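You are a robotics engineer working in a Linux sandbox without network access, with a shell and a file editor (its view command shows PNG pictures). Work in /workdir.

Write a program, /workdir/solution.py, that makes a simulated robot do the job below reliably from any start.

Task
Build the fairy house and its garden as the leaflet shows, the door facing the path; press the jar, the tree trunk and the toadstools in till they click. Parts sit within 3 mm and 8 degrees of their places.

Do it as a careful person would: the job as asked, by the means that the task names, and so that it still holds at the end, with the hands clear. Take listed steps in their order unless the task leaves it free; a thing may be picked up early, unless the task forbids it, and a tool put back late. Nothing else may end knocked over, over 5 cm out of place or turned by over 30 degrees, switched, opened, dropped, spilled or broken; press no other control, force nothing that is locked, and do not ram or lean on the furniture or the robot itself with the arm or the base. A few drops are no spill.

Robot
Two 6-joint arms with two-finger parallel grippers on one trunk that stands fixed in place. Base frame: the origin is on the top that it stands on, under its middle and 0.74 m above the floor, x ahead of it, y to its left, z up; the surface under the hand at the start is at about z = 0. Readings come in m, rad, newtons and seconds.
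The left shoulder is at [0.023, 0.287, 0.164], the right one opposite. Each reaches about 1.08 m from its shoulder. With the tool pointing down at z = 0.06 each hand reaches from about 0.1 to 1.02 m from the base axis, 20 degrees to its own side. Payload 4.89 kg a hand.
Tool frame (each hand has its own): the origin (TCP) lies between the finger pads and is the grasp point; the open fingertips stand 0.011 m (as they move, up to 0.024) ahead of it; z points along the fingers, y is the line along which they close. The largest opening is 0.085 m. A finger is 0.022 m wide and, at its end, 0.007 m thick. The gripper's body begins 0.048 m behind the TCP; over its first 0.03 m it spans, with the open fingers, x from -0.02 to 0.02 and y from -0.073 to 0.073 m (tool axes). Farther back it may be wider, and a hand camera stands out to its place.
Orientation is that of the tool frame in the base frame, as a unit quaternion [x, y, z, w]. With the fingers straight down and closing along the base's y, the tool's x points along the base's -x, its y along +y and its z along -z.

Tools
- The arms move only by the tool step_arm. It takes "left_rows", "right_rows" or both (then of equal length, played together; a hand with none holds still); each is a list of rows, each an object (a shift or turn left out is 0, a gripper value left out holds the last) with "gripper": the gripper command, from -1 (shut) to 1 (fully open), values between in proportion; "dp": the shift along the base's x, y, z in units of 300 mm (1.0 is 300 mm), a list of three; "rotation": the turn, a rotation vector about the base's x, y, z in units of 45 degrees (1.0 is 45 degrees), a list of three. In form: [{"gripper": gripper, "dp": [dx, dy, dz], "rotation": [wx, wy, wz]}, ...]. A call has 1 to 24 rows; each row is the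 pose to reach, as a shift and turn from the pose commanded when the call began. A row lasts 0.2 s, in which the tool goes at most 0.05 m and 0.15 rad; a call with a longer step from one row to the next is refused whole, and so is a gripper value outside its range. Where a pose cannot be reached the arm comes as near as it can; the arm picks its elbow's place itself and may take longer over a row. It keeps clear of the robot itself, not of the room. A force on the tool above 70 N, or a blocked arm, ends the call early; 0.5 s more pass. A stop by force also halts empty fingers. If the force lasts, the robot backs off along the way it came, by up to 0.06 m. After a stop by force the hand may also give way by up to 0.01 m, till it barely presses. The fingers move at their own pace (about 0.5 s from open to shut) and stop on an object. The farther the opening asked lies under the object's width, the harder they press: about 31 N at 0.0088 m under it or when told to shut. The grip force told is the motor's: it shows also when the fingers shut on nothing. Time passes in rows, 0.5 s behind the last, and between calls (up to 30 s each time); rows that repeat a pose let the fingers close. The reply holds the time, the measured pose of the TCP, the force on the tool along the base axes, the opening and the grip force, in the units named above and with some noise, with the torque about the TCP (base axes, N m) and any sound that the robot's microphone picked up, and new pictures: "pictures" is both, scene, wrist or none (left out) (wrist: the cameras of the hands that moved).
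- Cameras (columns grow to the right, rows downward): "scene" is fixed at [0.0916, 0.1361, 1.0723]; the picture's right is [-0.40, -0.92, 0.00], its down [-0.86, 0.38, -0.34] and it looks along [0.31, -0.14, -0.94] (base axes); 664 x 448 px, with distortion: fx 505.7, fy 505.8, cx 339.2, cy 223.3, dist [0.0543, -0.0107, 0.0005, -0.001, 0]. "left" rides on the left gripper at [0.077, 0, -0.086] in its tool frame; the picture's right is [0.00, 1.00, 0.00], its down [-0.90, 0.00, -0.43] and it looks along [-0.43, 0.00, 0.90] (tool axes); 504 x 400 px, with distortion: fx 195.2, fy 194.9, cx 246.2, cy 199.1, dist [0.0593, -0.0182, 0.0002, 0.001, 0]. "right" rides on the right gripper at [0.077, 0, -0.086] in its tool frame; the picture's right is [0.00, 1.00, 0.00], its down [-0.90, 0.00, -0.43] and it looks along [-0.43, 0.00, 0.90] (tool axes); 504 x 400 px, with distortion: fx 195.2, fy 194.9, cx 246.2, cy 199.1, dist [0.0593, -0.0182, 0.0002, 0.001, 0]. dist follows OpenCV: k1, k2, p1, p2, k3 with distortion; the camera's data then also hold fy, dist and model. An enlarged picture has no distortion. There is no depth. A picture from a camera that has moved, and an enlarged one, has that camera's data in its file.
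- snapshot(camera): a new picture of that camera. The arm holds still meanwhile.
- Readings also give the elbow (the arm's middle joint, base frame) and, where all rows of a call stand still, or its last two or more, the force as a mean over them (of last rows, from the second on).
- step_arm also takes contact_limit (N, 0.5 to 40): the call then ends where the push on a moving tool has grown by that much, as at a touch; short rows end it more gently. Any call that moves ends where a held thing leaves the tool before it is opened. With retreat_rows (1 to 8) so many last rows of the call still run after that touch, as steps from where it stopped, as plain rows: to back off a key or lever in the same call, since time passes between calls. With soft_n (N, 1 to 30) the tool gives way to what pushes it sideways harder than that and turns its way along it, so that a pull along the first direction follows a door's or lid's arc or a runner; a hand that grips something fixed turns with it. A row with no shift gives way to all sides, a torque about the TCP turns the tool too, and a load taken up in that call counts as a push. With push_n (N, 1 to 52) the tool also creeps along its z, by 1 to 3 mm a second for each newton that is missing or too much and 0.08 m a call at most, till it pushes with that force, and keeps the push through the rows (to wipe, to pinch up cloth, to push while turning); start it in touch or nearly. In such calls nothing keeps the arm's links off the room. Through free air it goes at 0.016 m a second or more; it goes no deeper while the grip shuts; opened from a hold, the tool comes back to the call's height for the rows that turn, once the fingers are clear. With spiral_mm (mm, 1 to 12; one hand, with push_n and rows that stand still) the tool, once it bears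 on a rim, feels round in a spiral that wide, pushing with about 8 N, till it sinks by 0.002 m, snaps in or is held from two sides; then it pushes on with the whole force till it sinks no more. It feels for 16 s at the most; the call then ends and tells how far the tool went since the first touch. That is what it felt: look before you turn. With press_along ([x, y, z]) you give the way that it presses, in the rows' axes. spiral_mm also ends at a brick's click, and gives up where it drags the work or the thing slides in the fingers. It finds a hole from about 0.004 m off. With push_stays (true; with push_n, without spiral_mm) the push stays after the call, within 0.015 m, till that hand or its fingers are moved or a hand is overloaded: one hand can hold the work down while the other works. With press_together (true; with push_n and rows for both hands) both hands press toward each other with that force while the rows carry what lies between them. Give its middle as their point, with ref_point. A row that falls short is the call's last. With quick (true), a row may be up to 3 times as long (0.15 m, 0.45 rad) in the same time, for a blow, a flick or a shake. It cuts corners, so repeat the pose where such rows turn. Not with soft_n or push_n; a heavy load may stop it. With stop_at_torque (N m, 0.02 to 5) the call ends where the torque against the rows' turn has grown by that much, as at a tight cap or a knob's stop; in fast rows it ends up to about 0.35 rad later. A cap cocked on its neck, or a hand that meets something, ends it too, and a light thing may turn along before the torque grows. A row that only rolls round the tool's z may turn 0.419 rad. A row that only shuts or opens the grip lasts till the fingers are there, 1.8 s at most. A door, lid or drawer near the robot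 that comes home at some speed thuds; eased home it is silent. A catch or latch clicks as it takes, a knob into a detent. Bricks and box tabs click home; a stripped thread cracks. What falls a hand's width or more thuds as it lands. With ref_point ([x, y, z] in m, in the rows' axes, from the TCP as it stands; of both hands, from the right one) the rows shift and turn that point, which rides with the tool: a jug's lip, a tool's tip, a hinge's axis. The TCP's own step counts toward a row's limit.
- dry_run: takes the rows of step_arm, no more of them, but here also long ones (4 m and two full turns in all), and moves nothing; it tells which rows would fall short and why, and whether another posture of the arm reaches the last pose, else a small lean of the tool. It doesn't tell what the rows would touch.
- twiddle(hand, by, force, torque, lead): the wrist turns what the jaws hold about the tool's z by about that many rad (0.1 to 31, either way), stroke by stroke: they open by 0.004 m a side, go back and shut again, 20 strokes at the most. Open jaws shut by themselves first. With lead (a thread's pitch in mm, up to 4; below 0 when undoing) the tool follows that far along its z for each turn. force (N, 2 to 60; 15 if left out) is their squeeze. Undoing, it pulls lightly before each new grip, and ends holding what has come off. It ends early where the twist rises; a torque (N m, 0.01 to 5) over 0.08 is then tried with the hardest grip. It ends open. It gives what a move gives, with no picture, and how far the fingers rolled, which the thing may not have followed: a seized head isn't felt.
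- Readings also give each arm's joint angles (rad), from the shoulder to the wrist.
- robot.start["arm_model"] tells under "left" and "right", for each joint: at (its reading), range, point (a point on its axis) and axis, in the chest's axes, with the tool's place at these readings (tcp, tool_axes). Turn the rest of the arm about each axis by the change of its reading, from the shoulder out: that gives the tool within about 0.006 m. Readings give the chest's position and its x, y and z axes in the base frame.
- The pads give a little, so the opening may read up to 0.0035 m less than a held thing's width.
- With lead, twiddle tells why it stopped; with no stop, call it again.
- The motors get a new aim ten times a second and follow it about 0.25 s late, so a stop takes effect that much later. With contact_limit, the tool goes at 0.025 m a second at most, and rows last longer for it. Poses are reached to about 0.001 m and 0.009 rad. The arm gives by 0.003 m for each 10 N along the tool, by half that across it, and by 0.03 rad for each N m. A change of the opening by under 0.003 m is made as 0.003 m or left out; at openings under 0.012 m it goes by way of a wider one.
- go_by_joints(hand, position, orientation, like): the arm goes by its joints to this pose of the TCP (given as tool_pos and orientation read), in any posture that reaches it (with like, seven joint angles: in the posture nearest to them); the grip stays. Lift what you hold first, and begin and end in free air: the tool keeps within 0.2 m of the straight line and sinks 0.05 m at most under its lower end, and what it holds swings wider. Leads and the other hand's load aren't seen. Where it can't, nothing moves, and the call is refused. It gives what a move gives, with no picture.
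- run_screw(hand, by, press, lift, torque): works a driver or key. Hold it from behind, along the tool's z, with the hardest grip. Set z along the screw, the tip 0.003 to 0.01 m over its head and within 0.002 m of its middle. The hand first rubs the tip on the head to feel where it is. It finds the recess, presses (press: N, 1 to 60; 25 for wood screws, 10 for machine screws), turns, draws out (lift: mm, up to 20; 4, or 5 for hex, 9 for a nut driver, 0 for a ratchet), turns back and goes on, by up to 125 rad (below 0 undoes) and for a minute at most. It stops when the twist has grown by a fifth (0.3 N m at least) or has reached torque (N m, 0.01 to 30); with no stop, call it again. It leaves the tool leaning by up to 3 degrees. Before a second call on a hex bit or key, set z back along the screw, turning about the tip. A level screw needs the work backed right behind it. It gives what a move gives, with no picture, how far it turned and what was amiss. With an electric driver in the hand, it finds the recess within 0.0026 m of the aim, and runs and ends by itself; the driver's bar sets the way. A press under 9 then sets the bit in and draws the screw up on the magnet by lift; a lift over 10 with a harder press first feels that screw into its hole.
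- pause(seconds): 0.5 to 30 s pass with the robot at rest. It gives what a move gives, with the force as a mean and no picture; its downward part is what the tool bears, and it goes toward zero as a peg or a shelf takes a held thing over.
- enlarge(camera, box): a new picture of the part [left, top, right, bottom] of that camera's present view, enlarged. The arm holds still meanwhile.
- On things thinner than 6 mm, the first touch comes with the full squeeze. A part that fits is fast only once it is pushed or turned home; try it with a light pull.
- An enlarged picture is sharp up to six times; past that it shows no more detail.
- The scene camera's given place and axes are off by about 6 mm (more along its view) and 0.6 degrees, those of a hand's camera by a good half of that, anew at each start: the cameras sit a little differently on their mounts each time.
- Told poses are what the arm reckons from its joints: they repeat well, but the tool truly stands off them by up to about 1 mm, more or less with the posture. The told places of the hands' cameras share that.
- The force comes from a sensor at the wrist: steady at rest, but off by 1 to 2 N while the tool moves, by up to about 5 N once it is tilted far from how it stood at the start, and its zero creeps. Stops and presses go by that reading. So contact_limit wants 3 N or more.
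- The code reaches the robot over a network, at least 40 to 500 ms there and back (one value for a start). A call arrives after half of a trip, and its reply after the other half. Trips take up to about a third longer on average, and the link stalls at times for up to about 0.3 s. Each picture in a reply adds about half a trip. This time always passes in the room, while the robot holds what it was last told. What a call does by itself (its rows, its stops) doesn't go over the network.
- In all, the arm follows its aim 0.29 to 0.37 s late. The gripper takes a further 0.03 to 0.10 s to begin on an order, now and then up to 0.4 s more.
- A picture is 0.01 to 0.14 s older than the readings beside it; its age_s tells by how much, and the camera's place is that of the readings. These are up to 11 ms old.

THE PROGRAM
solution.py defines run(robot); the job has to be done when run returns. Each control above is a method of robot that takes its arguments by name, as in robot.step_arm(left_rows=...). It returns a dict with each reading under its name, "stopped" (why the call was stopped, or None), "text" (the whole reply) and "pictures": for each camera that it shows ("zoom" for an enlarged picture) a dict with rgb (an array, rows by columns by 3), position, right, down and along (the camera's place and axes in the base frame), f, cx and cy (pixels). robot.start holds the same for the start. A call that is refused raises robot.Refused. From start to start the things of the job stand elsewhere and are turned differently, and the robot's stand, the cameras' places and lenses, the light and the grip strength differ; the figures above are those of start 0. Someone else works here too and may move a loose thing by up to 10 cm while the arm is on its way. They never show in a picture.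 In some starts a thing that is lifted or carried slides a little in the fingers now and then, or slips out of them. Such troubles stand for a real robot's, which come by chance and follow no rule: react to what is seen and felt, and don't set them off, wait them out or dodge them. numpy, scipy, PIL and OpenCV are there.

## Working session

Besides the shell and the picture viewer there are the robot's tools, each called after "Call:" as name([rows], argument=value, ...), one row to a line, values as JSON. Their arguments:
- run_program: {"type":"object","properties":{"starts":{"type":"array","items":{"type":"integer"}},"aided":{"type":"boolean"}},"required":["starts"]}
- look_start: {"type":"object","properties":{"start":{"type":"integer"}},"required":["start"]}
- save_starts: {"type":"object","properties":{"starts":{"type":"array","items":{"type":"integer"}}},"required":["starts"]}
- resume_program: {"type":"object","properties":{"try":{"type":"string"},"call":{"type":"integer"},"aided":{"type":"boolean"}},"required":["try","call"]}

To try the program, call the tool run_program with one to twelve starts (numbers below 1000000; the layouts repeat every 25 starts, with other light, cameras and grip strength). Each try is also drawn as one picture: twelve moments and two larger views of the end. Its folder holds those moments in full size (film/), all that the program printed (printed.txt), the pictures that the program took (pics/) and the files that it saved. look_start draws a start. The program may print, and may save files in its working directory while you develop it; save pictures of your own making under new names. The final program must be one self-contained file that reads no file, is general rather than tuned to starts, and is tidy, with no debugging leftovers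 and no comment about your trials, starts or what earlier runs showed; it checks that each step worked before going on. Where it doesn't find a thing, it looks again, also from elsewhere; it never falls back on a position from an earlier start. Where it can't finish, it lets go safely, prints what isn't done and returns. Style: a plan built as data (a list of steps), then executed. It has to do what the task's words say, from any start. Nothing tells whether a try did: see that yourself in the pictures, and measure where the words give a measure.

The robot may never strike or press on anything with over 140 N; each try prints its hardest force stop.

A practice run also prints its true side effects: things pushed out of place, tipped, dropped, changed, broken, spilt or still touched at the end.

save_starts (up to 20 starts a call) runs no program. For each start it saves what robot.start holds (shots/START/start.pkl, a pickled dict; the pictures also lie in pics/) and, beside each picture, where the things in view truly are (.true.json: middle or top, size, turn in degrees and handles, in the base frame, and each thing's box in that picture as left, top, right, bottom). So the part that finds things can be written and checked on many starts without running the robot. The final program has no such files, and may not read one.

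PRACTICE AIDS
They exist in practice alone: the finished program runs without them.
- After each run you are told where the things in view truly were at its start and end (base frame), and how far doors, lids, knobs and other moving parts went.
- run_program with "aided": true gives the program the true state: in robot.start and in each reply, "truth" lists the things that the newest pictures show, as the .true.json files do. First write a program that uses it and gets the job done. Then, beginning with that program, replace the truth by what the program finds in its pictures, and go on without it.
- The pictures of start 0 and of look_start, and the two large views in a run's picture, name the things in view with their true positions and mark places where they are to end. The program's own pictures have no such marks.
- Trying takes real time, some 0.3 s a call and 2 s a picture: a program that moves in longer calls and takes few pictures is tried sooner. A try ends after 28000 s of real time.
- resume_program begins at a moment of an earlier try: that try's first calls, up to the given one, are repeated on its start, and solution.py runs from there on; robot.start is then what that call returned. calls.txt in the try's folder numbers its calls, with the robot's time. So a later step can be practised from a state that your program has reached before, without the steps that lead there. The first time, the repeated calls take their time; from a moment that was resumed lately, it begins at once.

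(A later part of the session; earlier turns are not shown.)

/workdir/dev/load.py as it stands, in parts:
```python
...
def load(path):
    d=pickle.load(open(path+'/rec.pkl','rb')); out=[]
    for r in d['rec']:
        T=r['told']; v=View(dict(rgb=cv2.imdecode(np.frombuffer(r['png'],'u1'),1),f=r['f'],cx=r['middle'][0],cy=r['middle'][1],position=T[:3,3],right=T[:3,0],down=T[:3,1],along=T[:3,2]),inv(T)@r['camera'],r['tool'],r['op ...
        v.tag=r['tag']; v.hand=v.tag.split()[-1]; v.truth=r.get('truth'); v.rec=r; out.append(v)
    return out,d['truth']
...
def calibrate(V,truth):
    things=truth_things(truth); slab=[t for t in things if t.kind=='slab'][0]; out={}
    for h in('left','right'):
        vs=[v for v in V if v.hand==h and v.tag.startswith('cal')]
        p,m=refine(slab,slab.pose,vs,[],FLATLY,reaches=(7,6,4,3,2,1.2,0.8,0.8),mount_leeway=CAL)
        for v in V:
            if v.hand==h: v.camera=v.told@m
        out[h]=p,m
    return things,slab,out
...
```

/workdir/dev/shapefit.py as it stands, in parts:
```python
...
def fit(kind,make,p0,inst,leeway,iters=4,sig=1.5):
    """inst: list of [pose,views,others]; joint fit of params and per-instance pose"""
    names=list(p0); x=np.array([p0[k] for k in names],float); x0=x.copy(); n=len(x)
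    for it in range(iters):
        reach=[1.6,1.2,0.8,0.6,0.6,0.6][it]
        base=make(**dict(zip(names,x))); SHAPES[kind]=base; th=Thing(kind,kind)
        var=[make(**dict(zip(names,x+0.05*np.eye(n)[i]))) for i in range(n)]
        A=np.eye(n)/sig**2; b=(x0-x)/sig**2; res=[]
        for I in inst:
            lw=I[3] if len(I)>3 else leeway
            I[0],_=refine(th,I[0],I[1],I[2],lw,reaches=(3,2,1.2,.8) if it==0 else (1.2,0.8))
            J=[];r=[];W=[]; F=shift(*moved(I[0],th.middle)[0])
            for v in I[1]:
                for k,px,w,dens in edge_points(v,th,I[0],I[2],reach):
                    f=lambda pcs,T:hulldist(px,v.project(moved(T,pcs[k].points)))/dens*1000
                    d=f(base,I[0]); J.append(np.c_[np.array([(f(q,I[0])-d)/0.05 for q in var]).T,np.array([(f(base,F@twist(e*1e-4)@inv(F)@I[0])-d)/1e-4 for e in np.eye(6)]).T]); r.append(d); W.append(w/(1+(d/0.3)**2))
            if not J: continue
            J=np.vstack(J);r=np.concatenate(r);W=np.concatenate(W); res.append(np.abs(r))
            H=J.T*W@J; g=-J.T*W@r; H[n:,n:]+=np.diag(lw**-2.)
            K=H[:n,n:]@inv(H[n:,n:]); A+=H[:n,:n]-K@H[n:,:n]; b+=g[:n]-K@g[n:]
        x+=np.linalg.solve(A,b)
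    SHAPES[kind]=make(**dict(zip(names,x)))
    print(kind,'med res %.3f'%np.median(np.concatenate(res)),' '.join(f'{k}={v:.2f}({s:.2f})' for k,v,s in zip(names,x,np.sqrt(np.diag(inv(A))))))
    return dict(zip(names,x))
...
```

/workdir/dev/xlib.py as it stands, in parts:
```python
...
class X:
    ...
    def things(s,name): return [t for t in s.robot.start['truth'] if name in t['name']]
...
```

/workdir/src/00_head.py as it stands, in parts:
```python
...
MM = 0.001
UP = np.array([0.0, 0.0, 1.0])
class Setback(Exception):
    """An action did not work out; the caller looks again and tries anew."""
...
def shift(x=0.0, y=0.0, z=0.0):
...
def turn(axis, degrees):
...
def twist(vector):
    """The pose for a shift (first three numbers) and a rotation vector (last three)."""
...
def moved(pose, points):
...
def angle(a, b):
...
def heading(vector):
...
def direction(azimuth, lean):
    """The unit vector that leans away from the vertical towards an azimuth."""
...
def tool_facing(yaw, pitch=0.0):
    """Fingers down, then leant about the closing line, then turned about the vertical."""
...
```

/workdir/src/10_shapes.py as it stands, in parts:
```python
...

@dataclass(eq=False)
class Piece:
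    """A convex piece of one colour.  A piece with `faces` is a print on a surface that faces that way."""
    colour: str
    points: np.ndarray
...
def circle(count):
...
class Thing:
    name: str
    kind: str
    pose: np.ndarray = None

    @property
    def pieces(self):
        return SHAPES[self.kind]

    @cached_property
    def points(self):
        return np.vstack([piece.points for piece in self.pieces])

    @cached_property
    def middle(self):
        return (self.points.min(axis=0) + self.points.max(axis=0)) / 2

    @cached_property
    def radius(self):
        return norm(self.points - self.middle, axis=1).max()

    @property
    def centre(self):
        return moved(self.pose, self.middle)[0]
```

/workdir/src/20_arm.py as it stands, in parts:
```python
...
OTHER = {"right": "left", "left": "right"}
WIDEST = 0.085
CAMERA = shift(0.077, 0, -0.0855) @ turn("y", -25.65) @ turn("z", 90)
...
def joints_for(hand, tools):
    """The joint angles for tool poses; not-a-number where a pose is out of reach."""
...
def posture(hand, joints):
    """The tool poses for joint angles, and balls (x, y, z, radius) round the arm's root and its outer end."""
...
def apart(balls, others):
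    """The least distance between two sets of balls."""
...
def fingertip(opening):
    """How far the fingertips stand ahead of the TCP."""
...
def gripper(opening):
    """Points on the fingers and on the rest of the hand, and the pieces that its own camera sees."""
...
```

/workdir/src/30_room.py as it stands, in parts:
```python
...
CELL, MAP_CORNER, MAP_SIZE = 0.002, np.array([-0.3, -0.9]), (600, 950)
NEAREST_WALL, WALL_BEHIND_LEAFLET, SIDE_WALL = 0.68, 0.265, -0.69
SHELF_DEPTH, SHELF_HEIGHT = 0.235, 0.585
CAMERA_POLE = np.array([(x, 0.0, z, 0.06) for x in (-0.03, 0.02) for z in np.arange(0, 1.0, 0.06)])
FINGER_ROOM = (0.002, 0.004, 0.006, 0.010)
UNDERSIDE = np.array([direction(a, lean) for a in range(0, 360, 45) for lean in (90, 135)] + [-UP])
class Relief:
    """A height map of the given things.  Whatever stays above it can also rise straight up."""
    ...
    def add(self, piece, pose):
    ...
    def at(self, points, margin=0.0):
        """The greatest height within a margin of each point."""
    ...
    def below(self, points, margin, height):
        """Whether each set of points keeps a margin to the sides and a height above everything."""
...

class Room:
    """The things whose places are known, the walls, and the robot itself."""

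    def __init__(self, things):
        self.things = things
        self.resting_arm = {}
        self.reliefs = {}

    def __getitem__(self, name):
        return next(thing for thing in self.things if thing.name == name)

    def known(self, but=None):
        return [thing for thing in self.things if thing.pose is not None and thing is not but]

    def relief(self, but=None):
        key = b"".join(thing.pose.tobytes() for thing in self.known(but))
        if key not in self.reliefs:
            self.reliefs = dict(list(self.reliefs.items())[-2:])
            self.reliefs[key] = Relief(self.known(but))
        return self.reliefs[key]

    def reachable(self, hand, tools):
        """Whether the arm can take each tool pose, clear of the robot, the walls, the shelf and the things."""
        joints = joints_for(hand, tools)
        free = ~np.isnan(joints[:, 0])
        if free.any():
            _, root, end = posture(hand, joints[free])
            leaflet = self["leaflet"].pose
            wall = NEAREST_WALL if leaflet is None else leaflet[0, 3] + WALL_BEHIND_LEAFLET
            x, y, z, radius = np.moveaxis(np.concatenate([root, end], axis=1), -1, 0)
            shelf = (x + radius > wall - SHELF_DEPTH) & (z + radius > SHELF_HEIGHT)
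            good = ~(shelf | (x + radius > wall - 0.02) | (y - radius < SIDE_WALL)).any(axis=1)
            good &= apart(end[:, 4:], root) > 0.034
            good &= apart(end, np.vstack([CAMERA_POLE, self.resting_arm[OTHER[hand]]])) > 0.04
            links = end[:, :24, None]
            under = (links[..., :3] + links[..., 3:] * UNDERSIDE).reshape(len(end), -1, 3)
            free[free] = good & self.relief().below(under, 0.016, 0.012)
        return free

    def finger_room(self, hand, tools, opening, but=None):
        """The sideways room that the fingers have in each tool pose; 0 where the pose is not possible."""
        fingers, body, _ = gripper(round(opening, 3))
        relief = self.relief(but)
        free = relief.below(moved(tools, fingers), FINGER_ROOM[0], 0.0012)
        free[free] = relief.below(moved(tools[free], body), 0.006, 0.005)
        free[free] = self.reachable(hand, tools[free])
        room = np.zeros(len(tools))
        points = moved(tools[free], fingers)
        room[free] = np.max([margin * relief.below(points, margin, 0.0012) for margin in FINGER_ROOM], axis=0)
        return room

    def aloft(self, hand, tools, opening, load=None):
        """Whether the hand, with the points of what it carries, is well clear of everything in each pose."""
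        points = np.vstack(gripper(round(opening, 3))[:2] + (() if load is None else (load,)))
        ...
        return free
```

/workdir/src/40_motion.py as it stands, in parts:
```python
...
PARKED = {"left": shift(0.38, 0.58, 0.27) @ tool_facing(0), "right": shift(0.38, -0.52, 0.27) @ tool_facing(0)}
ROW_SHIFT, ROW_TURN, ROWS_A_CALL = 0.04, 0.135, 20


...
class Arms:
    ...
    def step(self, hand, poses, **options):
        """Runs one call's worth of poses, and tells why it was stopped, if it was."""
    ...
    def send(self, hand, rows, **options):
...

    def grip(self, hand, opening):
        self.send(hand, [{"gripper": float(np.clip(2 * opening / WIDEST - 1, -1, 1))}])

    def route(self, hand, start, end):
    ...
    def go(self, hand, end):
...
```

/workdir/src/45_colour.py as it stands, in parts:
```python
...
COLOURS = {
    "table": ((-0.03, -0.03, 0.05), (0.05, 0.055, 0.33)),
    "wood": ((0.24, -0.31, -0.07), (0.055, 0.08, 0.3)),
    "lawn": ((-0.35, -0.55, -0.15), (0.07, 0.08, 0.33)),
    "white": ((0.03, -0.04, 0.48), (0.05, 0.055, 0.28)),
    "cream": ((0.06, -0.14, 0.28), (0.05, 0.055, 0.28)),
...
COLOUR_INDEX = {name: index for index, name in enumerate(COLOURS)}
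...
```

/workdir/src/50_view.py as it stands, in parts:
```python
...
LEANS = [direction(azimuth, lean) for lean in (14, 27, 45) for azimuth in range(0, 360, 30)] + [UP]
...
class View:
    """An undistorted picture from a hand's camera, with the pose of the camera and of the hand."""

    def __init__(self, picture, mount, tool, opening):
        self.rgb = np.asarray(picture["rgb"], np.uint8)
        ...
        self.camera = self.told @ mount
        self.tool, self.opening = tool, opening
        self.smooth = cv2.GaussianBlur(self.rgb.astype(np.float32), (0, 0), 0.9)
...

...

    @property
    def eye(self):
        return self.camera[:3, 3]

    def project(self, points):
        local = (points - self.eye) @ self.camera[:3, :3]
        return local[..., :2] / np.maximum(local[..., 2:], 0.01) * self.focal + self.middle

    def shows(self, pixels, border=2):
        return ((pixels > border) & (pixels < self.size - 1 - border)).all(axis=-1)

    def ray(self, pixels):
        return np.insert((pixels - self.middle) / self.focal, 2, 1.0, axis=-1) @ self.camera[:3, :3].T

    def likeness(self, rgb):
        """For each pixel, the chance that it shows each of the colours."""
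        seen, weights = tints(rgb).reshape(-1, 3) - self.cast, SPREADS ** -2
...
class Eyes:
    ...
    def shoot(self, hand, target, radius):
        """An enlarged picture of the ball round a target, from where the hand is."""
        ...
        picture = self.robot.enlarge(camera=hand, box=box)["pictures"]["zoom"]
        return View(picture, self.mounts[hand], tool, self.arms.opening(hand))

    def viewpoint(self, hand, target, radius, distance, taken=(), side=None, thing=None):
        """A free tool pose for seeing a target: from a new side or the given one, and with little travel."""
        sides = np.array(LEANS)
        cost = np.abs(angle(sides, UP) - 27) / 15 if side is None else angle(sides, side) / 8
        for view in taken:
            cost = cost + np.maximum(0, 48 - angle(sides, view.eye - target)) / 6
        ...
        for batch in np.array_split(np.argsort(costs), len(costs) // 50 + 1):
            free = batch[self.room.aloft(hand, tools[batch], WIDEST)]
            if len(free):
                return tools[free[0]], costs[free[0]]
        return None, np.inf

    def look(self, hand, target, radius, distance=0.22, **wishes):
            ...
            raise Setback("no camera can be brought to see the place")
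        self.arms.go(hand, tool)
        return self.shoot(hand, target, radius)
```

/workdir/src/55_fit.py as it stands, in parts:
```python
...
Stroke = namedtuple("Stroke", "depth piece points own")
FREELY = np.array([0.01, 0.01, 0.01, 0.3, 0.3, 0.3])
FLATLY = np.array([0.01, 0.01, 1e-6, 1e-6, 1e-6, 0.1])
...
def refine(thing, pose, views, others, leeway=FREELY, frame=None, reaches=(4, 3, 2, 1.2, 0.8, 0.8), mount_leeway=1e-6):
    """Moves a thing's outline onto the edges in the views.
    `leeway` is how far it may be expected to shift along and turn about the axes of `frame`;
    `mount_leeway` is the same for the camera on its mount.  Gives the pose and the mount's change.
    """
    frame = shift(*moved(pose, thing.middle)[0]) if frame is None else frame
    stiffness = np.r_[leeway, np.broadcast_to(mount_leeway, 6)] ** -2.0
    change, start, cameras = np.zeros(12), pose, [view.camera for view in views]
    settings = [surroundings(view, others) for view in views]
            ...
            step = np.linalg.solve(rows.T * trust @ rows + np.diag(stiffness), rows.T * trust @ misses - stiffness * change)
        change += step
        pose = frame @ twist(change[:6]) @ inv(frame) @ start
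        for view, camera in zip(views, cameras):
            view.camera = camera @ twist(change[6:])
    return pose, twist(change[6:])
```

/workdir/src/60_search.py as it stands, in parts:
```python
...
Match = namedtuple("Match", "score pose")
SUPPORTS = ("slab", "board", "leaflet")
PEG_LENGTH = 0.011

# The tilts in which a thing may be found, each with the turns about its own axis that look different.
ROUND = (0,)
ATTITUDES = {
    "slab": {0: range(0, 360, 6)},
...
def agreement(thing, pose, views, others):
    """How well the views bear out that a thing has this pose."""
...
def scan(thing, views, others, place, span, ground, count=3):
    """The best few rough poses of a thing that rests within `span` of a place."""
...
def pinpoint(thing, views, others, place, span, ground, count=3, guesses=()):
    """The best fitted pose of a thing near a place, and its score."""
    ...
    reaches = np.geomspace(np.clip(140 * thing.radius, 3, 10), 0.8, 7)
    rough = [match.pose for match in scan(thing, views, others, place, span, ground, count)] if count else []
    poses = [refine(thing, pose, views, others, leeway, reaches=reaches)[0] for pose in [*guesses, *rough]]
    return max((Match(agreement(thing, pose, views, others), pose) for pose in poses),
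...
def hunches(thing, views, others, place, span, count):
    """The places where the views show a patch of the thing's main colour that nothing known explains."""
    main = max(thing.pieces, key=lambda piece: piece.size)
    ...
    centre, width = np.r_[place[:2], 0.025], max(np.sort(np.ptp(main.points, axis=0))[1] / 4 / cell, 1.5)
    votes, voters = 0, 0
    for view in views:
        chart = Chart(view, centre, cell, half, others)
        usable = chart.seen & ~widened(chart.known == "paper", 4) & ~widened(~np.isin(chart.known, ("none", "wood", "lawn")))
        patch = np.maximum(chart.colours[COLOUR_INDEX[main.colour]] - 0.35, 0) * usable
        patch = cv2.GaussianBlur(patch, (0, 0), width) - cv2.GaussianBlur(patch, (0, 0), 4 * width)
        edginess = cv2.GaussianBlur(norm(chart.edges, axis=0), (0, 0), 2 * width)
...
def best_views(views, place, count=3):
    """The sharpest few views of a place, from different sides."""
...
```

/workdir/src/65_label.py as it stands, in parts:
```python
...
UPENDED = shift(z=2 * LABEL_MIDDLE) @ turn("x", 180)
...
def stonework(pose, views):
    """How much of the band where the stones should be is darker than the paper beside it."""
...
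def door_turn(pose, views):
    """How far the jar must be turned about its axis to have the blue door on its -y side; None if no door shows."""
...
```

```bash
cd /workdir && python3 - <<'EOF'
p='src/10_shapes.py'; s=open(p).read()
s=s.replace('''    pose: np.ndarray = None

''','''    pose: np.ndarray = None         # None while it is not known, or the thing is in a hand
    lost_at: np.ndarray = None
    built: bool = False
    clicked: bool = False
    facing_known: bool = True

''')
s=s.replace('''    @property
    def centre(self):
        return moved(self.pose, self.middle)[0]
''','''    @property
    def centre(self):
        return moved(self.pose, self.middle)[0]

    @property
    def top(self):
        return moved(self.pose, self.points[:, 2].max() * UP)[0]

    def upright(self, pose):
        """The pose with a slight lean taken out."""
        axis = pose[:3, 2] * np.sign(pose[2, 2])
        if angle(axis, UP) > 7:
            return pose
        middle = shift(*moved(pose, self.middle)[0])
        return middle @ twist(np.r_[0, 0, 0, np.cross(axis, UP)]) @ inv(middle) @ pose
''')
open(p,'w').write(s)

p='src/30_room.py'; s=open(p).read()
s=s.replace("NEAREST_WALL, WALL_BEHIND_LEAFLET, SIDE_WALL = 0.68, 0.265, -0.69","NEAREST_WALL, WALL_BEHIND_LEAFLET, SIDE_WALL = 0.685, 0.225, -0.69")
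s=s.replace("CAMERA_POLE =","ABOVE_LEAFLET, ABOVE_PARTS = 0.28, 0.115\nCAMERA_POLE =")
a=s.index('class Room')
s=s[:a]+'''class Room:
    """The things whose places are known, the walls, and the robot itself."""

    def __init__(self, things):
        self.things = {thing.name: thing for thing in things}
        self.parts = [thing for thing in things if thing.kind not in SUPPORTS]
        self.slab, self.leaflet = self.things["slab"], self.things["leaflet"]
        self.held = None
        self.resting_arm = {}
        self.reliefs = {}

    def known(self, but=None):
        return [thing for thing in self.things.values() if thing.pose is not None and thing is not but]

    def missing(self):
        return [part for part in self.parts if part.pose is None and part is not self.held]

    def relief_of(self, things):
        key = b"".join(thing.pose.tobytes() for thing in things)
        if key not in self.reliefs:
            self.reliefs = dict(list(self.reliefs.items())[-2:])
            self.reliefs[key] = Relief(things)
        return self.reliefs[key]

    def relief(self, but=None):
        return self.relief_of(self.known(but))

    def ground(self):
        return self.relief_of([thing for thing in self.known() if thing.kind in SUPPORTS])

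    def reachable(self, hand, tools):
        """Whether the arm can take each tool pose, clear of the robot, the walls, the shelf and the things."""
        joints = joints_for(hand, tools)
        free = ~np.isnan(joints[:, 0])
        if free.any():
            _, root, end = posture(hand, joints[free])
            wall = max(NEAREST_WALL, 0 if self.leaflet.pose is None else self.leaflet.pose[0, 3] + WALL_BEHIND_LEAFLET)
            x, y, z, radius = np.moveaxis(np.concatenate([root, end], axis=1), -1, 0)
            shelf = (x + radius > wall - SHELF_DEPTH) & (z + radius > SHELF_HEIGHT)
            good = ~(shelf | (x + radius > wall - 0.02) | (y - radius < SIDE_WALL)).any(axis=1)
            good &= apart(end[:, 4:], root) > 0.034
            good &= apart(end, np.vstack([CAMERA_POLE, self.resting_arm[OTHER[hand]]])) > 0.04
            links = end[:, :24, None]
            under = (links[..., :3] + links[..., 3:] * UNDERSIDE).reshape(len(end), -1, 3)
            free[free] = good & self.relief().below(under, 0.016, 0.012)
        return free

    def finger_room(self, hand, tools, opening, but=None):
        """The sideways room that the fingers have in each tool pose; 0 where the pose is not possible."""
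        fingers, body, _ = gripper(round(opening, 3))
        relief = self.relief(but)
        free = ~np.isnan(joints_for(hand, tools)[:, 0])
        free[free] = relief.below(moved(tools[free], fingers), FINGER_ROOM[0], 0.0012)
        free[free] = relief.below(moved(tools[free], body), 0.006, 0.005)
        free[free] = self.reachable(hand, tools[free])
        room = np.zeros(len(tools))
        points = moved(tools[free], fingers)
        room[free] = np.max([margin * relief.below(points, margin, 0.0012) for margin in FINGER_ROOM], axis=0)
        return room

    def aloft(self, hand, tools, opening, load=None):
        """Whether the hand, with the points of what it carries, is well clear of everything in each pose."""
        points = moved(tools, np.vstack(gripper(round(opening, 3))[:2] + (() if load is None else (load,))))
        floor = ABOVE_LEAFLET if self.leaflet.pose is None else ABOVE_PARTS if self.missing() else 0
        free = self.relief().below(points, 0.016, 0.015) & (points[..., 2].min(axis=-1, initial=1) > floor)
        free[free] = self.reachable(hand, tools[free])
        return free

    def hover(self, hand, tool, opening, load=None):
        """The lowest pose straight above a tool pose in which the hand is well clear of everything."""
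        tools = np.array([shift(z=height) @ tool for height in np.arange(0.016, 0.3, 0.004)])
        for tool in tools[self.aloft(hand, tools, opening, load)]:
            return shift(z=0.002) @ tool
        raise Setback("there is no room for the hand above the place")

    def in_sight(self, hand, tools, target, radius):
        """Whether the arms leave the hand's camera a free view of a ball, from each of some reachable tool poses."""
        along = np.linspace(0, 0.9, 10)[:, None]
        cone = target + along * ((tools @ CAMERA)[:, None, :3, 3] - target)
        cone = np.concatenate([cone, np.broadcast_to(min(radius, 0.03) * (1 - along), (len(tools), 10, 1))], axis=-1)
        _, root, end = posture(hand, joints_for(hand, tools))
        return np.min([apart(cone, balls) for balls in (root, end[:, :19], self.resting_arm[OTHER[hand]])], axis=0) > 0

    def free_spots(self, thing, count):
        """Level places, well apart, where the thing can be put down with the most room round it."""
        relief, middle = self.relief(thing), self.slab.centre
        spots = np.array(list(product(np.arange(0.18, self.leaflet.pose[0, 3], 0.015),
                                      middle[1] + np.arange(-0.36, 0.36, 0.015), [0.0])))
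        spots[:, 2] = relief.at(spots)
        radii = np.arange(0.004, 0.11, 0.008)
        rises = relief.at(spots[:, None, None] + radii[:, None, None] * np.c_[circle(48), np.zeros(48)], 0.004)
        rises = rises - spots[:, 2, None, None]
        level = (np.abs(rises[:, radii < thing.radius + 0.01]) < 0.001).all(axis=(1, 2)) & (spots[:, 2] < 0.025)
        crowding = np.clip(rises.max(axis=2) / 0.03, 0, 1) @ (0.004 / radii)
        cost = 3 * crowding + 2 * norm(spots - thing.centre, axis=1) + 2 * norm(spots - middle, axis=1)
        chosen = []
        for spot in spots[level][np.argsort(cost[level])]:
            if len(chosen) < count and all(norm(spot - other) > 0.05 for other in chosen):
                chosen.append(spot)
        return chosen


'''
open(p,'w').write(s)
p='src/10_shapes.py'; s=open(p).read()
s=s.replace('''

@dataclass(eq=False)
class Thing''','''SUPPORTS = ("slab", "board", "leaflet")
PEG_LENGTH = 0.011


@dataclass(eq=False)
class Thing''')
open(p,'w').write(s)
p='src/60_search.py'; s=open(p).read()
s=s.replace('''SUPPORTS = ("slab", "board", "leaflet")
PEG_LENGTH = 0.011
''','')
s=s.replace('''    poses = [refine(thing, pose, views, others, leeway, reaches=reaches)[0] for pose in [*guesses, *rough]]''','''    poses = [refine(thing, pose, views, others, leeway, reaches=reaches).pose for pose in [*guesses, *rough]]''')
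s=s.replace('''    rough = [match.pose for match in scan(thing, views, others, place, span, ground, count)] if count else []
''','''    rough = [match.pose for match in scan(thing, views, others, place, span, ground, count)]
''')
s=s.replace('''        patch = np.maximum(chart.colours[COLOUR_INDEX[main.colour]] - 0.35, 0) * usable
''','''        patch = np.tensordot(weights, np.maximum(chart.colours - 0.35, 0), 1) * usable
''')
s=s.replace('''    votes, voters = 0, 0
''','''    weights, votes, voters = np.zeros(len(COLOURS), np.float32), 0, 0
    weights[COLOUR_INDEX["cream"]] = 0.3 * any(piece.colour == "cream" for piece in thing.pieces)
    weights[COLOUR_INDEX[main.colour]] = 1
''')
s=s.replace("a patch of the thing's main colour that","a patch of the thing's colours that")
open(p,'w').write(s)

p='src/55_fit.py'; s=open(p).read()
s=s.replace('''FREELY =''','''Fit = namedtuple("Fit", "pose mount support")
FREELY =''')
s=s.replace('''    `mount_leeway` is the same for the camera on its mount.  Gives the pose and the mount's change.
''','''    `mount_leeway` is the same for the camera on its mount.  Gives the pose, the mount's change,
    and the share of the outline that has a clear edge under it.
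''')
s=s.replace("change, start, cameras = np.zeros(12), pose, [view.camera for view in views]","change, start, cameras, support = np.zeros(12), pose, [view.camera for view in views], 0.0")
s=s.replace('''        change += step
''','''        change += step
        support = float(np.sum(weights * (np.abs(misses - rows @ step) < 2 * scales)) / max(len(weights), 40))
''')
s=s.replace("return pose, twist(change[6:])","return Fit(pose, twist(change[6:]), support)")
open(p,'w').write(s)

p='src/40_motion.py'; s=open(p).read()
s=s.replace('''    def grip(self, hand, opening):
        self.send(hand, [{"gripper": float(np.clip(2 * opening / WIDEST - 1, -1, 1))}])
''','''    def lower(self, hand, pose):
        """Goes down to a pose until something is touched, slowly at the end; gives the height still to go."""
        near = shift(z=min(0.012, self.tool(hand)[2, 3] - pose[2, 3])) @ pose
        poses = np.r_[line(self.tool(hand), near, 0.005), line(near, pose, 0.002)]
        for part in np.array_split(poses, int(np.ceil(len(poses) / ROWS_A_CALL))):
            if self.step(hand, [*part, part[-1]], contact_limit=TOUCH):
                break
        return self.tool(hand)[2, 3] - pose[2, 3]

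    def push(self, hand, force, **options):
        """Pushes straight down, and tells whether something clicked."""
        self.send(hand, [{}] * 5, push_n=force, press_along=[0, 0, -1], **options)
        return any(line.startswith("heard") and ("snap" in line or "click" in line)
                   for line in self.reading["text"].splitlines())

    def grip(self, hand, opening):
        if abs(opening - self.opening(hand)) > 0.002:
            self.send(hand, [{"gripper": float(np.clip(2 * opening / WIDEST - 1, -1, 1))}])
''')
s=s.replace("ROW_SHIFT, ROW_TURN, ROWS_A_CALL = 0.04, 0.135, 20","ROW_SHIFT, ROW_TURN, ROWS_A_CALL = 0.04, 0.135, 20\nTOUCH = 4.5")
open(p,'w').write(s)

p='src/50_view.py'; s=open(p).read()
s=s.replace("def __init__(self, picture, mount, tool, opening):","def __init__(self, picture, hand, mount, tool, opening):")
s=s.replace("        self.tool, self.opening = tool, opening","        self.hand, self.tool, self.opening = hand, tool, opening")
s=s.replace("View(picture, self.mounts[hand], tool,","View(picture, hand, self.mounts[hand], tool,")
s=s.replace('''taken=(), side=None, thing=None):
        """A free tool pose for seeing a target: from a new side or the given one, and with little travel."""
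        sides = np.array(LEANS)
        cost = np.abs(angle(sides, UP) - 27) / 15 if side is None else angle(sides, side) / 8
''','''taken=(), lean=27, thing=None):
        """A free tool pose for seeing a target: from a new side, at about this lean, and with little travel."""
        sides = np.array(LEANS)
        cost = np.abs(angle(sides, UP) - lean) / 15
''')
s=s.replace('''            free = batch[self.room.aloft(hand, tools[batch], WIDEST)]
            if len(free):
                return tools[free[0]], costs[free[0]]
''','''            for opening in (WIDEST, 0):
                batch = batch[self.room.aloft(hand, tools[batch], opening)]
            for best in batch[self.room.in_sight(hand, tools[batch], target, radius)] if len(batch) else ():
                return tools[best], costs[best]
''')
s=s.replace('''        self.arms.go(hand, tool)
        return self.shoot''','''        self.arms.go(hand, tool)
        self.arms.grip(hand, WIDEST)
        return self.shoot''')
open(p,'w').write(s)
p='dev/load.py'; s=open(p).read()
s=s.replace("along=T[:3,2]),inv(T)","along=T[:3,2]),r.get('hand',r['tag'].split()[-1]),inv(T)").replace("v.hand=v.tag.split()[-1]; ","").replace("p,m=refine(slab","p,m,_=refine(slab")
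open(p,'w').write(s)
p='dev/shapefit.py'; s=open(p).read()
s=s.replace("I[0],_=refine","I[0],_,_=refine")
open(p,'w').write(s)
EOF
cat > src/70_find.py <<'EOF'
# ---------------------------------------------------------------- keeping track of the things

SURE, LIKELY = 0.5, 0.34                 # scores of a match
SIDES = {"left": 1, "right": -1}
TABLE_MIDDLE = np.array([0.4, 0.05, 0.0])
MOUNT_PLAY = np.array([0.003] * 3 + [0.006] * 3)
LEVEL_NUDGE = np.array([0.003, 0.003, 1e-4, 1e-6, 1e-6, 0.03])
SLIDE = np.array([0.003, 0.0003, 0.003, 0.015, 0.15, 0.03])
SEARCH_ORDER = ["roof", "crown", "arch", "trunk", "pot", "bird", "yellow toadstool", "red toadstool", "jar", "candle", "fence"]


class Finder:
    """Keeps the poses of the things in the room up to date."""

    def __init__(self, eyes):
        self.eyes, self.arms, self.room = eyes, eyes.arms, eyes.room

    def hand_for(self, place):
        beside = place[1] - (TABLE_MIDDLE if self.room.slab.pose is None else self.room.slab.centre)[1]
        return self.arms.active if self.arms.active and abs(beside) < 0.13 else "left" if beside >= 0 else "right"

    def sweep(self, place, radius, distance, count, taken=(), **wishes):
        """Pictures of a place from several sides."""
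        views = []
        for _ in range(count):
            views.append(self.eyes.look(self.hand_for(place), place, radius, distance, taken=[*taken, *views], **wishes))
        return views

    def find_support(self, thing, views, place, span):
        others = [other for other in self.room.known(thing) if not other.built]
        match = pinpoint(thing, best_views(views, place, 5), others, place, span, Relief([]), 2)
        if match.score > LIKELY:
            self.move(thing, match.pose)
        return match.score > LIKELY

    def move(self, thing, pose):
        """Notes a new pose; what is built on the slab goes with it."""
        for part in self.room.parts:
            if thing is self.room.slab and part.built:
                part.pose = pose @ inv(thing.pose) @ part.pose
        thing.pose = pose

    def find_slab(self):
        """Finds the slab and the leaflet from high up."""
        views, slab = [], self.room.slab
        for across in (0, 0.12, -0.12):
            views += self.sweep(TABLE_MIDDLE + (0, across, 0), 0.34, 0.42, 2, views, lean=14)
            if (self.find_support(slab, views, TABLE_MIDDLE, 0.24)
                    and self.find_support(self.room.leaflet, views, slab.centre + (0.2, 0, 0), 0.2)):
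                return views
        raise Setback("the slab and the leaflet are not to be seen")

    def calibrate(self, hand):
        """Measures how a camera sits on its hand, from pictures of the slab with the hand turned several ways."""
        slab, views = self.room.slab, []
        for yaw, azimuth in ((-70, 90), (0, 180), (70, 270), (0, 0)):
            tools = np.array([shift(*(slab.centre + distance * direction(azimuth, lean))) @ tool_facing(yaw + 25 * SIDES[hand])
                              @ shift(*-CAMERA[:3, 3]) for lean in (14, 0) for distance in (0.27, 0.31)])
            for tool in tools[self.room.aloft(hand, tools, WIDEST)][:1]:
                self.arms.go(hand, tool)
                views.append(self.eyes.shoot(hand, slab.centre, 0.13))
        if len(views) < 2 or not self.find_support(slab, views, slab.centre, 0.04):
            raise Setback("the slab is not where it was")
        fit = refine(slab, slab.pose, views, [], FLATLY, reaches=(7, 6, 4, 3, 2, 1.2, 0.8, 0.8), mount_leeway=MOUNT_PLAY)
        if fit.support < 0.45:
            raise Setback("the pictures of the slab do not agree")
        slab.pose, self.eyes.mounts[hand] = fit.pose, self.eyes.mounts[hand] @ fit.mount
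        return views

    def map_the_table(self):
        """Finds the slab, the leaflet, the two boards and all parts."""
        views, slab, beside = self.find_slab(), self.room.slab, {}
        for hand, side in SIDES.items():
            views += self.calibrate(hand)
            beside[hand] = slab.centre + (-0.03, 0.27 * side, 0)
            views += self.sweep(beside[hand], 0.2, 0.38, 3)
        views += self.sweep(slab.centre, 0.2, 0.38, 2)
        for view in views:
            view.camera = view.told @ self.eyes.mounts[view.hand]
        self.room.leaflet.pose = refine(self.room.leaflet, self.room.leaflet.pose, views, [slab], FLATLY, reaches=(8, 5, 3, 2)).pose
        for hand, place in beside.items():
            board = self.room.things[hand + " board"]
            if not (self.find_support(board, views, place, 0.15)
                    or self.find_support(board, self.sweep(place, 0.3, 0.42, 3, views), place, 0.25)):
                raise Setback(f"the {board.name} is not to be seen")
        self.search(views, slab.centre, 0.6)
        self.search_everywhere(views)

    def search(self, views, place, span):
        """Looks for the missing parts in some pictures, and goes closer where these leave a doubt."""
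        for least in (SURE, LIKELY):
            for kind in SEARCH_ORDER:
                wanted = [part for part in self.room.missing() if part.kind == kind]
                for hunch in hunches(wanted[0], views, self.room.known(), place, span, 3 + 2 * len(wanted)) if wanted else ():
                    match = pinpoint(wanted[0], best_views(views, hunch), self.room.known(), hunch, 0.027, self.room.ground(), 2)
                    if match.score > least:
                        wanted[0].pose = match.pose
                        if least == SURE or self.examine(wanted[0]):
                            wanted.pop(0)
                    if not wanted:
                        break

    def search_everywhere(self, taken=()):
        for ahead, across in product((0.05, -0.13), (-0.2, -0.4, 0, 0.2, 0.4)):
            if self.room.missing():
                place = self.room.slab.centre + (ahead, across, 0)
                with suppress(Setback):
                    self.search(self.sweep(place, 0.15, 0.32, 3, taken), place, 0.2)

    def examine(self, thing):
        """Looks closely at a part where it is thought to be, and tells whether it is there."""
        place, others, jar = thing.centre, self.room.known(thing), thing.kind == "jar"
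        guesses = [thing.pose @ turn("z", roll) for roll in (range(0, 360, 45) if thing.kind == "bird" else ROUND)]
        views = []

        def look(count):
            views.extend(self.sweep(place, thing.radius + 0.022, 0.22, count, views, thing=thing, lean=45 if jar else 27))

        for count in (2, 1):
            look(count)
            match = pinpoint(thing, views, others, place, 0.02, self.room.ground(), guesses=guesses)
            if not 0.25 < match.score < SURE + 0.05:
                break
        if match.score < LIKELY + 0.06:
            thing.pose, thing.lost_at = None, place
            return False
        pose = thing.upright(match.pose)
        if jar:
            pose = max(pose, pose @ UPENDED, key=lambda way: stonework(way, views))
            while (door := door_turn(pose, views)) is None and pose[2, 2] > 0.99 and len(views) < 6:
                look(1)
            thing.facing_known = door is not None and pose[2, 2] > 0.99
            pose = pose @ turn("z", door or 0)
        thing.pose = pose
        return True

    def look_round(self, place):
        """Checks the loose parts near a place, and searches there for those that are missing."""
        views = self.sweep(place, 0.15, 0.32, 3)
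        doubtful = {part: part.pose for part in self.room.parts
                    if part.pose is not None and not part.built and len(near := best_views(views, part.centre)) > 1
                    and agreement(part, part.pose, near, self.room.known(part)) < 0.25}
        for part in doubtful:
            part.pose = None
        self.search(views, place, 0.22)
        for part, pose in doubtful.items():
            part.pose = pose if part.pose is None else part.pose

    def locate(self, thing):
        """Measures a part's pose, searching ever wider if it is not where it was."""
        for search in (lambda: None, lambda: self.look_round(thing.lost_at), self.search_everywhere):
            if thing.pose is None and thing.lost_at is None:
                thing.lost_at = self.room.slab.centre
            search()
            if thing.pose is not None and self.examine(thing):
                return
        raise Setback(f"the {thing.name} is not to be seen")

    def track(self, thing, hand, place, radius, held=()):
        """Corrects a thing's place by a picture from where the hand is."""
        view = self.eyes.shoot(hand, place, radius)
        others = [*self.room.known(thing), *held]
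        fit = refine(thing, thing.pose, [view], others, LEVEL_NUDGE, reaches=(3, 2, 1.2, 0.8, 0.8))
        if fit.support < 0.35 or norm(moved(fit.pose, thing.middle)[0] - thing.centre) > 0.004:
            raise Setback(f"the {thing.name} is not where it was")
        self.move(thing, fit.pose)

    def in_hand(self, thing, hand, grip):
        """The tool's pose in the frame of the part that it holds, which may have slid from `grip`."""
        tool = self.arms.tool(hand)
        pose = tool @ inv(grip)
        view = self.eyes.shoot(hand, moved(pose, thing.middle)[0], thing.radius + 0.012)
        pads = tool @ shift(z=fingertip(view.opening) - 0.007)
        fit = refine(thing, pose, [view], [], SLIDE, pads, reaches=(4, 3, 2, 1.2, 0.8, 0.6))
        if fit.support < 0.35:
            raise Setback(f"the {thing.name} has slid in the fingers")
        return inv(fit.pose) @ tool


EOF
cat > src/75_grasp.py <<'EOF'
# ---------------------------------------------------------------- choosing grasps

# A grip: the height on the part's axis that the pads close on and the part's width there (millimetres),
# the turns of the closing line about that axis (None for any), the most pitch, and how little it is liked.
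Grip = namedtuple("Grip", "height width turns pitch cost", defaults=(None, 140, 0))
GRIPS = {
    "candle": [Grip(13, 35.8)],
    "jar": [Grip(62, 58, pitch=60), Grip(46, 58, cost=0.2)],
    "yellow toadstool": [Grip(29.5, 26)],
    "red toadstool": [Grip(29.5, 26)],
    "trunk": [Grip(42, 14.3), Grip(28, 15.5, cost=0.5)],
    "crown": [Grip(19, 42.8)],
    "bird": [Grip(19.5, 16, (90, 270)), Grip(25, 24.4, (0, 180), cost=2)],
    "roof": [Grip(43, 21, pitch=15)],
    "pot": [Grip(26, 16)],
    "fence": [Grip(32, 6.3, (0, 180), pitch=30), Grip(27, 58, (90, 270), cost=1)],
    "arch": [Grip(62, 8.6, (0, 180), pitch=30), Grip(38, 42.6, (90, 270), cost=1)],
}
DEPTHS = {7: 0, 10: 0.1, 4.5: 0.6, 3: 1.5}           # how far the fingertips reach past the grip, and the cost
OFFSETS = {0: 0, -4: 0.4, 4: 0.4, -7: 1.2, 7: 1.2}   # how far the grip lies off the pads' middle, and the cost
LYING = {"jar": 90, "yellow toadstool": 73, "red toadstool": 73, "trunk": 88, "pot": 86, "candle": 90}
SLACK, MOST_LEAN = 0.004, 66

# Tool poses in the part's frame, their costs, the part's width between the pads, and whether that is exact.
Family = namedtuple("Family", "tools costs width exact")
Move = namedtuple("Move", "cost hand grip family pick_opening end put_opening")


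def grasps(thing, pose):
    """The families of grasps whose closing line lies about level."""
    up = pose[2, :3]
    level = heading(up) if norm(up[:2]) > 0.05 else 0
    for grip in GRIPS[thing.kind]:
        turns = level + np.arange(0, 360, 15) if grip.turns is None else grip.turns
        turns = [yaw for yaw in turns if abs(up @ turn("z", yaw)[:3, 1]) < (0.06 if grip.turns is None else 0.45)]
        pitches = [pitch for pitch in np.arange(-135, 136, 7.5) if abs(pitch) <= grip.pitch]
        tip = fingertip(grip.width * MM)
        aims = np.array([shift(z=grip.height * MM) @ tool_facing(yaw, pitch) for yaw in turns for pitch in pitches])
        nudges = np.array([shift(offset * MM, 0, depth * MM - tip) for depth in DEPTHS for offset in OFFSETS])
        costs = grip.cost + np.add.outer([*DEPTHS.values()], [*OFFSETS.values()]).ravel()
        if len(aims):
            yield Family((aims[:, None] @ nudges).reshape(-1, 4, 4), np.tile(costs, len(aims)), grip.width * MM, True)


def pinches(thing, pose):
    """The families of rough grasps from above, at any turn, for getting a part out of a tight place."""
    lowest = moved(pose, thing.points)[:, 2].min()
    sites = moved(pose, np.outer([grip.height * MM for grip in GRIPS[thing.kind]] + [thing.middle[2]], UP))
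    choices = list(product(sites, range(0, 360, 15), (0, -5, 5), (0, -3, 3, -6, 6), (0, -20, 20)))
    tools = np.array([inv(pose) @ shift(*site[:2], max(site[2] - 0.007, lowest + 0.003 + abs(pitch) * 2e-4))
                      @ tool_facing(yaw, pitch) @ shift(x * MM, y * MM, -fingertip(0.01))
                      for site, yaw, x, y, pitch in choices])
    costs = np.array([abs(x) / 6 + abs(y) / 12 for _, _, x, y, _ in choices])
    for width in (0.014, 0.022, 0.03, 0.038, 0.046, 0.056, 0.068, 0.08):
        if width < 2 * thing.radius + 0.008:
            yield Family(tools, costs + 15 * width, width, False)


def lean_cost(tools):
    lean = angle(tools[..., :3, 2], -UP)
    return np.where(lean < MOST_LEAN, 0.5 * (lean / 30) ** 2, np.inf)


def tightness(room):
    return np.interp(room, (0, *FINGER_ROOM), (1e3, 2, 0.8, 0.3, 0))


class Planner:
    def __init__(self, arms):
        self.arms, self.room = arms, arms.room
        self.random = np.random.default_rng(0)
        self.whim = 0.0

    def best_move(self, thing, start, ends, families):
        """The best hand and grasp for taking a part from one pose to any of some others; None if there is none."""
        best, ends = None, np.array(ends).reshape(-1, 4, 4)
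        for family in families if len(ends) else ():
            costs = family.costs + lean_cost(start @ family.tools) + lean_cost(ends[0] @ family.tools)
            costs = costs + self.whim * self.random.random(len(costs))
            order = np.argsort(costs)[:np.isfinite(costs).sum()]
            for batch, hand in product(np.array_split(order, len(order) * max(len(ends), 8) // 1200 + 1), PARKED):
                if len(batch) == 0 or best and costs[batch[0]] + 0.3 > best.cost:
                    break
                move = self.best_of(thing, hand, start, ends, family, batch, costs)
                best = move if move and (best is None or move.cost < best.cost) else best
        return best

    def best_of(self, thing, hand, start, ends, family, batch, costs):
        opening = family.width + SLACK
        pick_room = self.room.finger_room(hand, start @ family.tools[batch], opening, thing if family.exact else None)
        batch, pick_room = batch[pick_room > 0], pick_room[pick_room > 0]
        if len(batch) == 0:
            return None
        picks, puts = start @ family.tools[batch], ends @ family.tools[batch, None]
        put_room = self.room.finger_room(hand, puts.reshape(-1, 4, 4), opening, thing).reshape(len(batch), -1)
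        first, last = joints_for(hand, picks)[:, None], joints_for(hand, puts)
        effort = np.nan_to_num(0.15 * norm(last - first, axis=-1) + 0.02 * (first[..., 5] ** 2 + last[..., 5] ** 2))
        total = (costs[batch] + tightness(pick_room))[:, None] + tightness(put_room) + effort + 0.2 * (hand != self.arms.active)
        i, j = np.unravel_index(total.argmin(), total.shape)
        if put_room[i, j] == 0:
            return None
        pick_opening, put_opening = (min(opening + room, WIDEST) for room in (pick_room[i], put_room[i, j]))
        return Move(total[i, j], hand, family.tools[batch[i]], family, pick_opening, ends[j], put_opening)

    def rests(self, thing, attitude):
        """Poses in which a part rests on a free spot in this attitude, turned any way."""
        attitude = shift(*-moved(attitude, thing.middle)[0]) @ attitude
        attitude = shift(z=-moved(attitude, thing.points)[:, 2].min()) @ attitude
        return [shift(*spot) @ turn("z", yaw) @ attitude for spot in self.room.free_spots(thing, 6) for yaw in range(0, 360, 30)]

    def plan(self, thing, goals):
        """The move to a goal or, failing that, to a pose from which there is a better way on."""
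        def move_to(ends, start=thing.pose):
            return self.best_move(thing, start, ends, grasps(thing, start))

        move = move_to(goals)
        if move is None and thing.kind in LYING:
            up = thing.pose[2, :3]
            stops = self.rests(thing, turn("y", -LYING[thing.kind]) @ turn("z", -heading(up)))
            if norm(up[:2]) < 0.05:
                stops = stops[::2]
            for _ in range(8):
                move = move_to(stops)
                if move is None or move_to(goals, move.end):
                    break
                stops = [stop for stop in stops if not np.allclose(stop, move.end)]
        if move is None and thing.kind == "bird":
            move = move_to([goals[0] @ turn("z", yaw) for yaw in range(0, 360, 15)])
        move = move or self.best_move(thing, thing.pose, self.rests(thing, thing.pose)[::3], pinches(thing, thing.pose))
        if move is None:
            raise Setback(f"the fingers cannot get at the {thing.name}")
        return move


EOF
```

```text
(no output)
```

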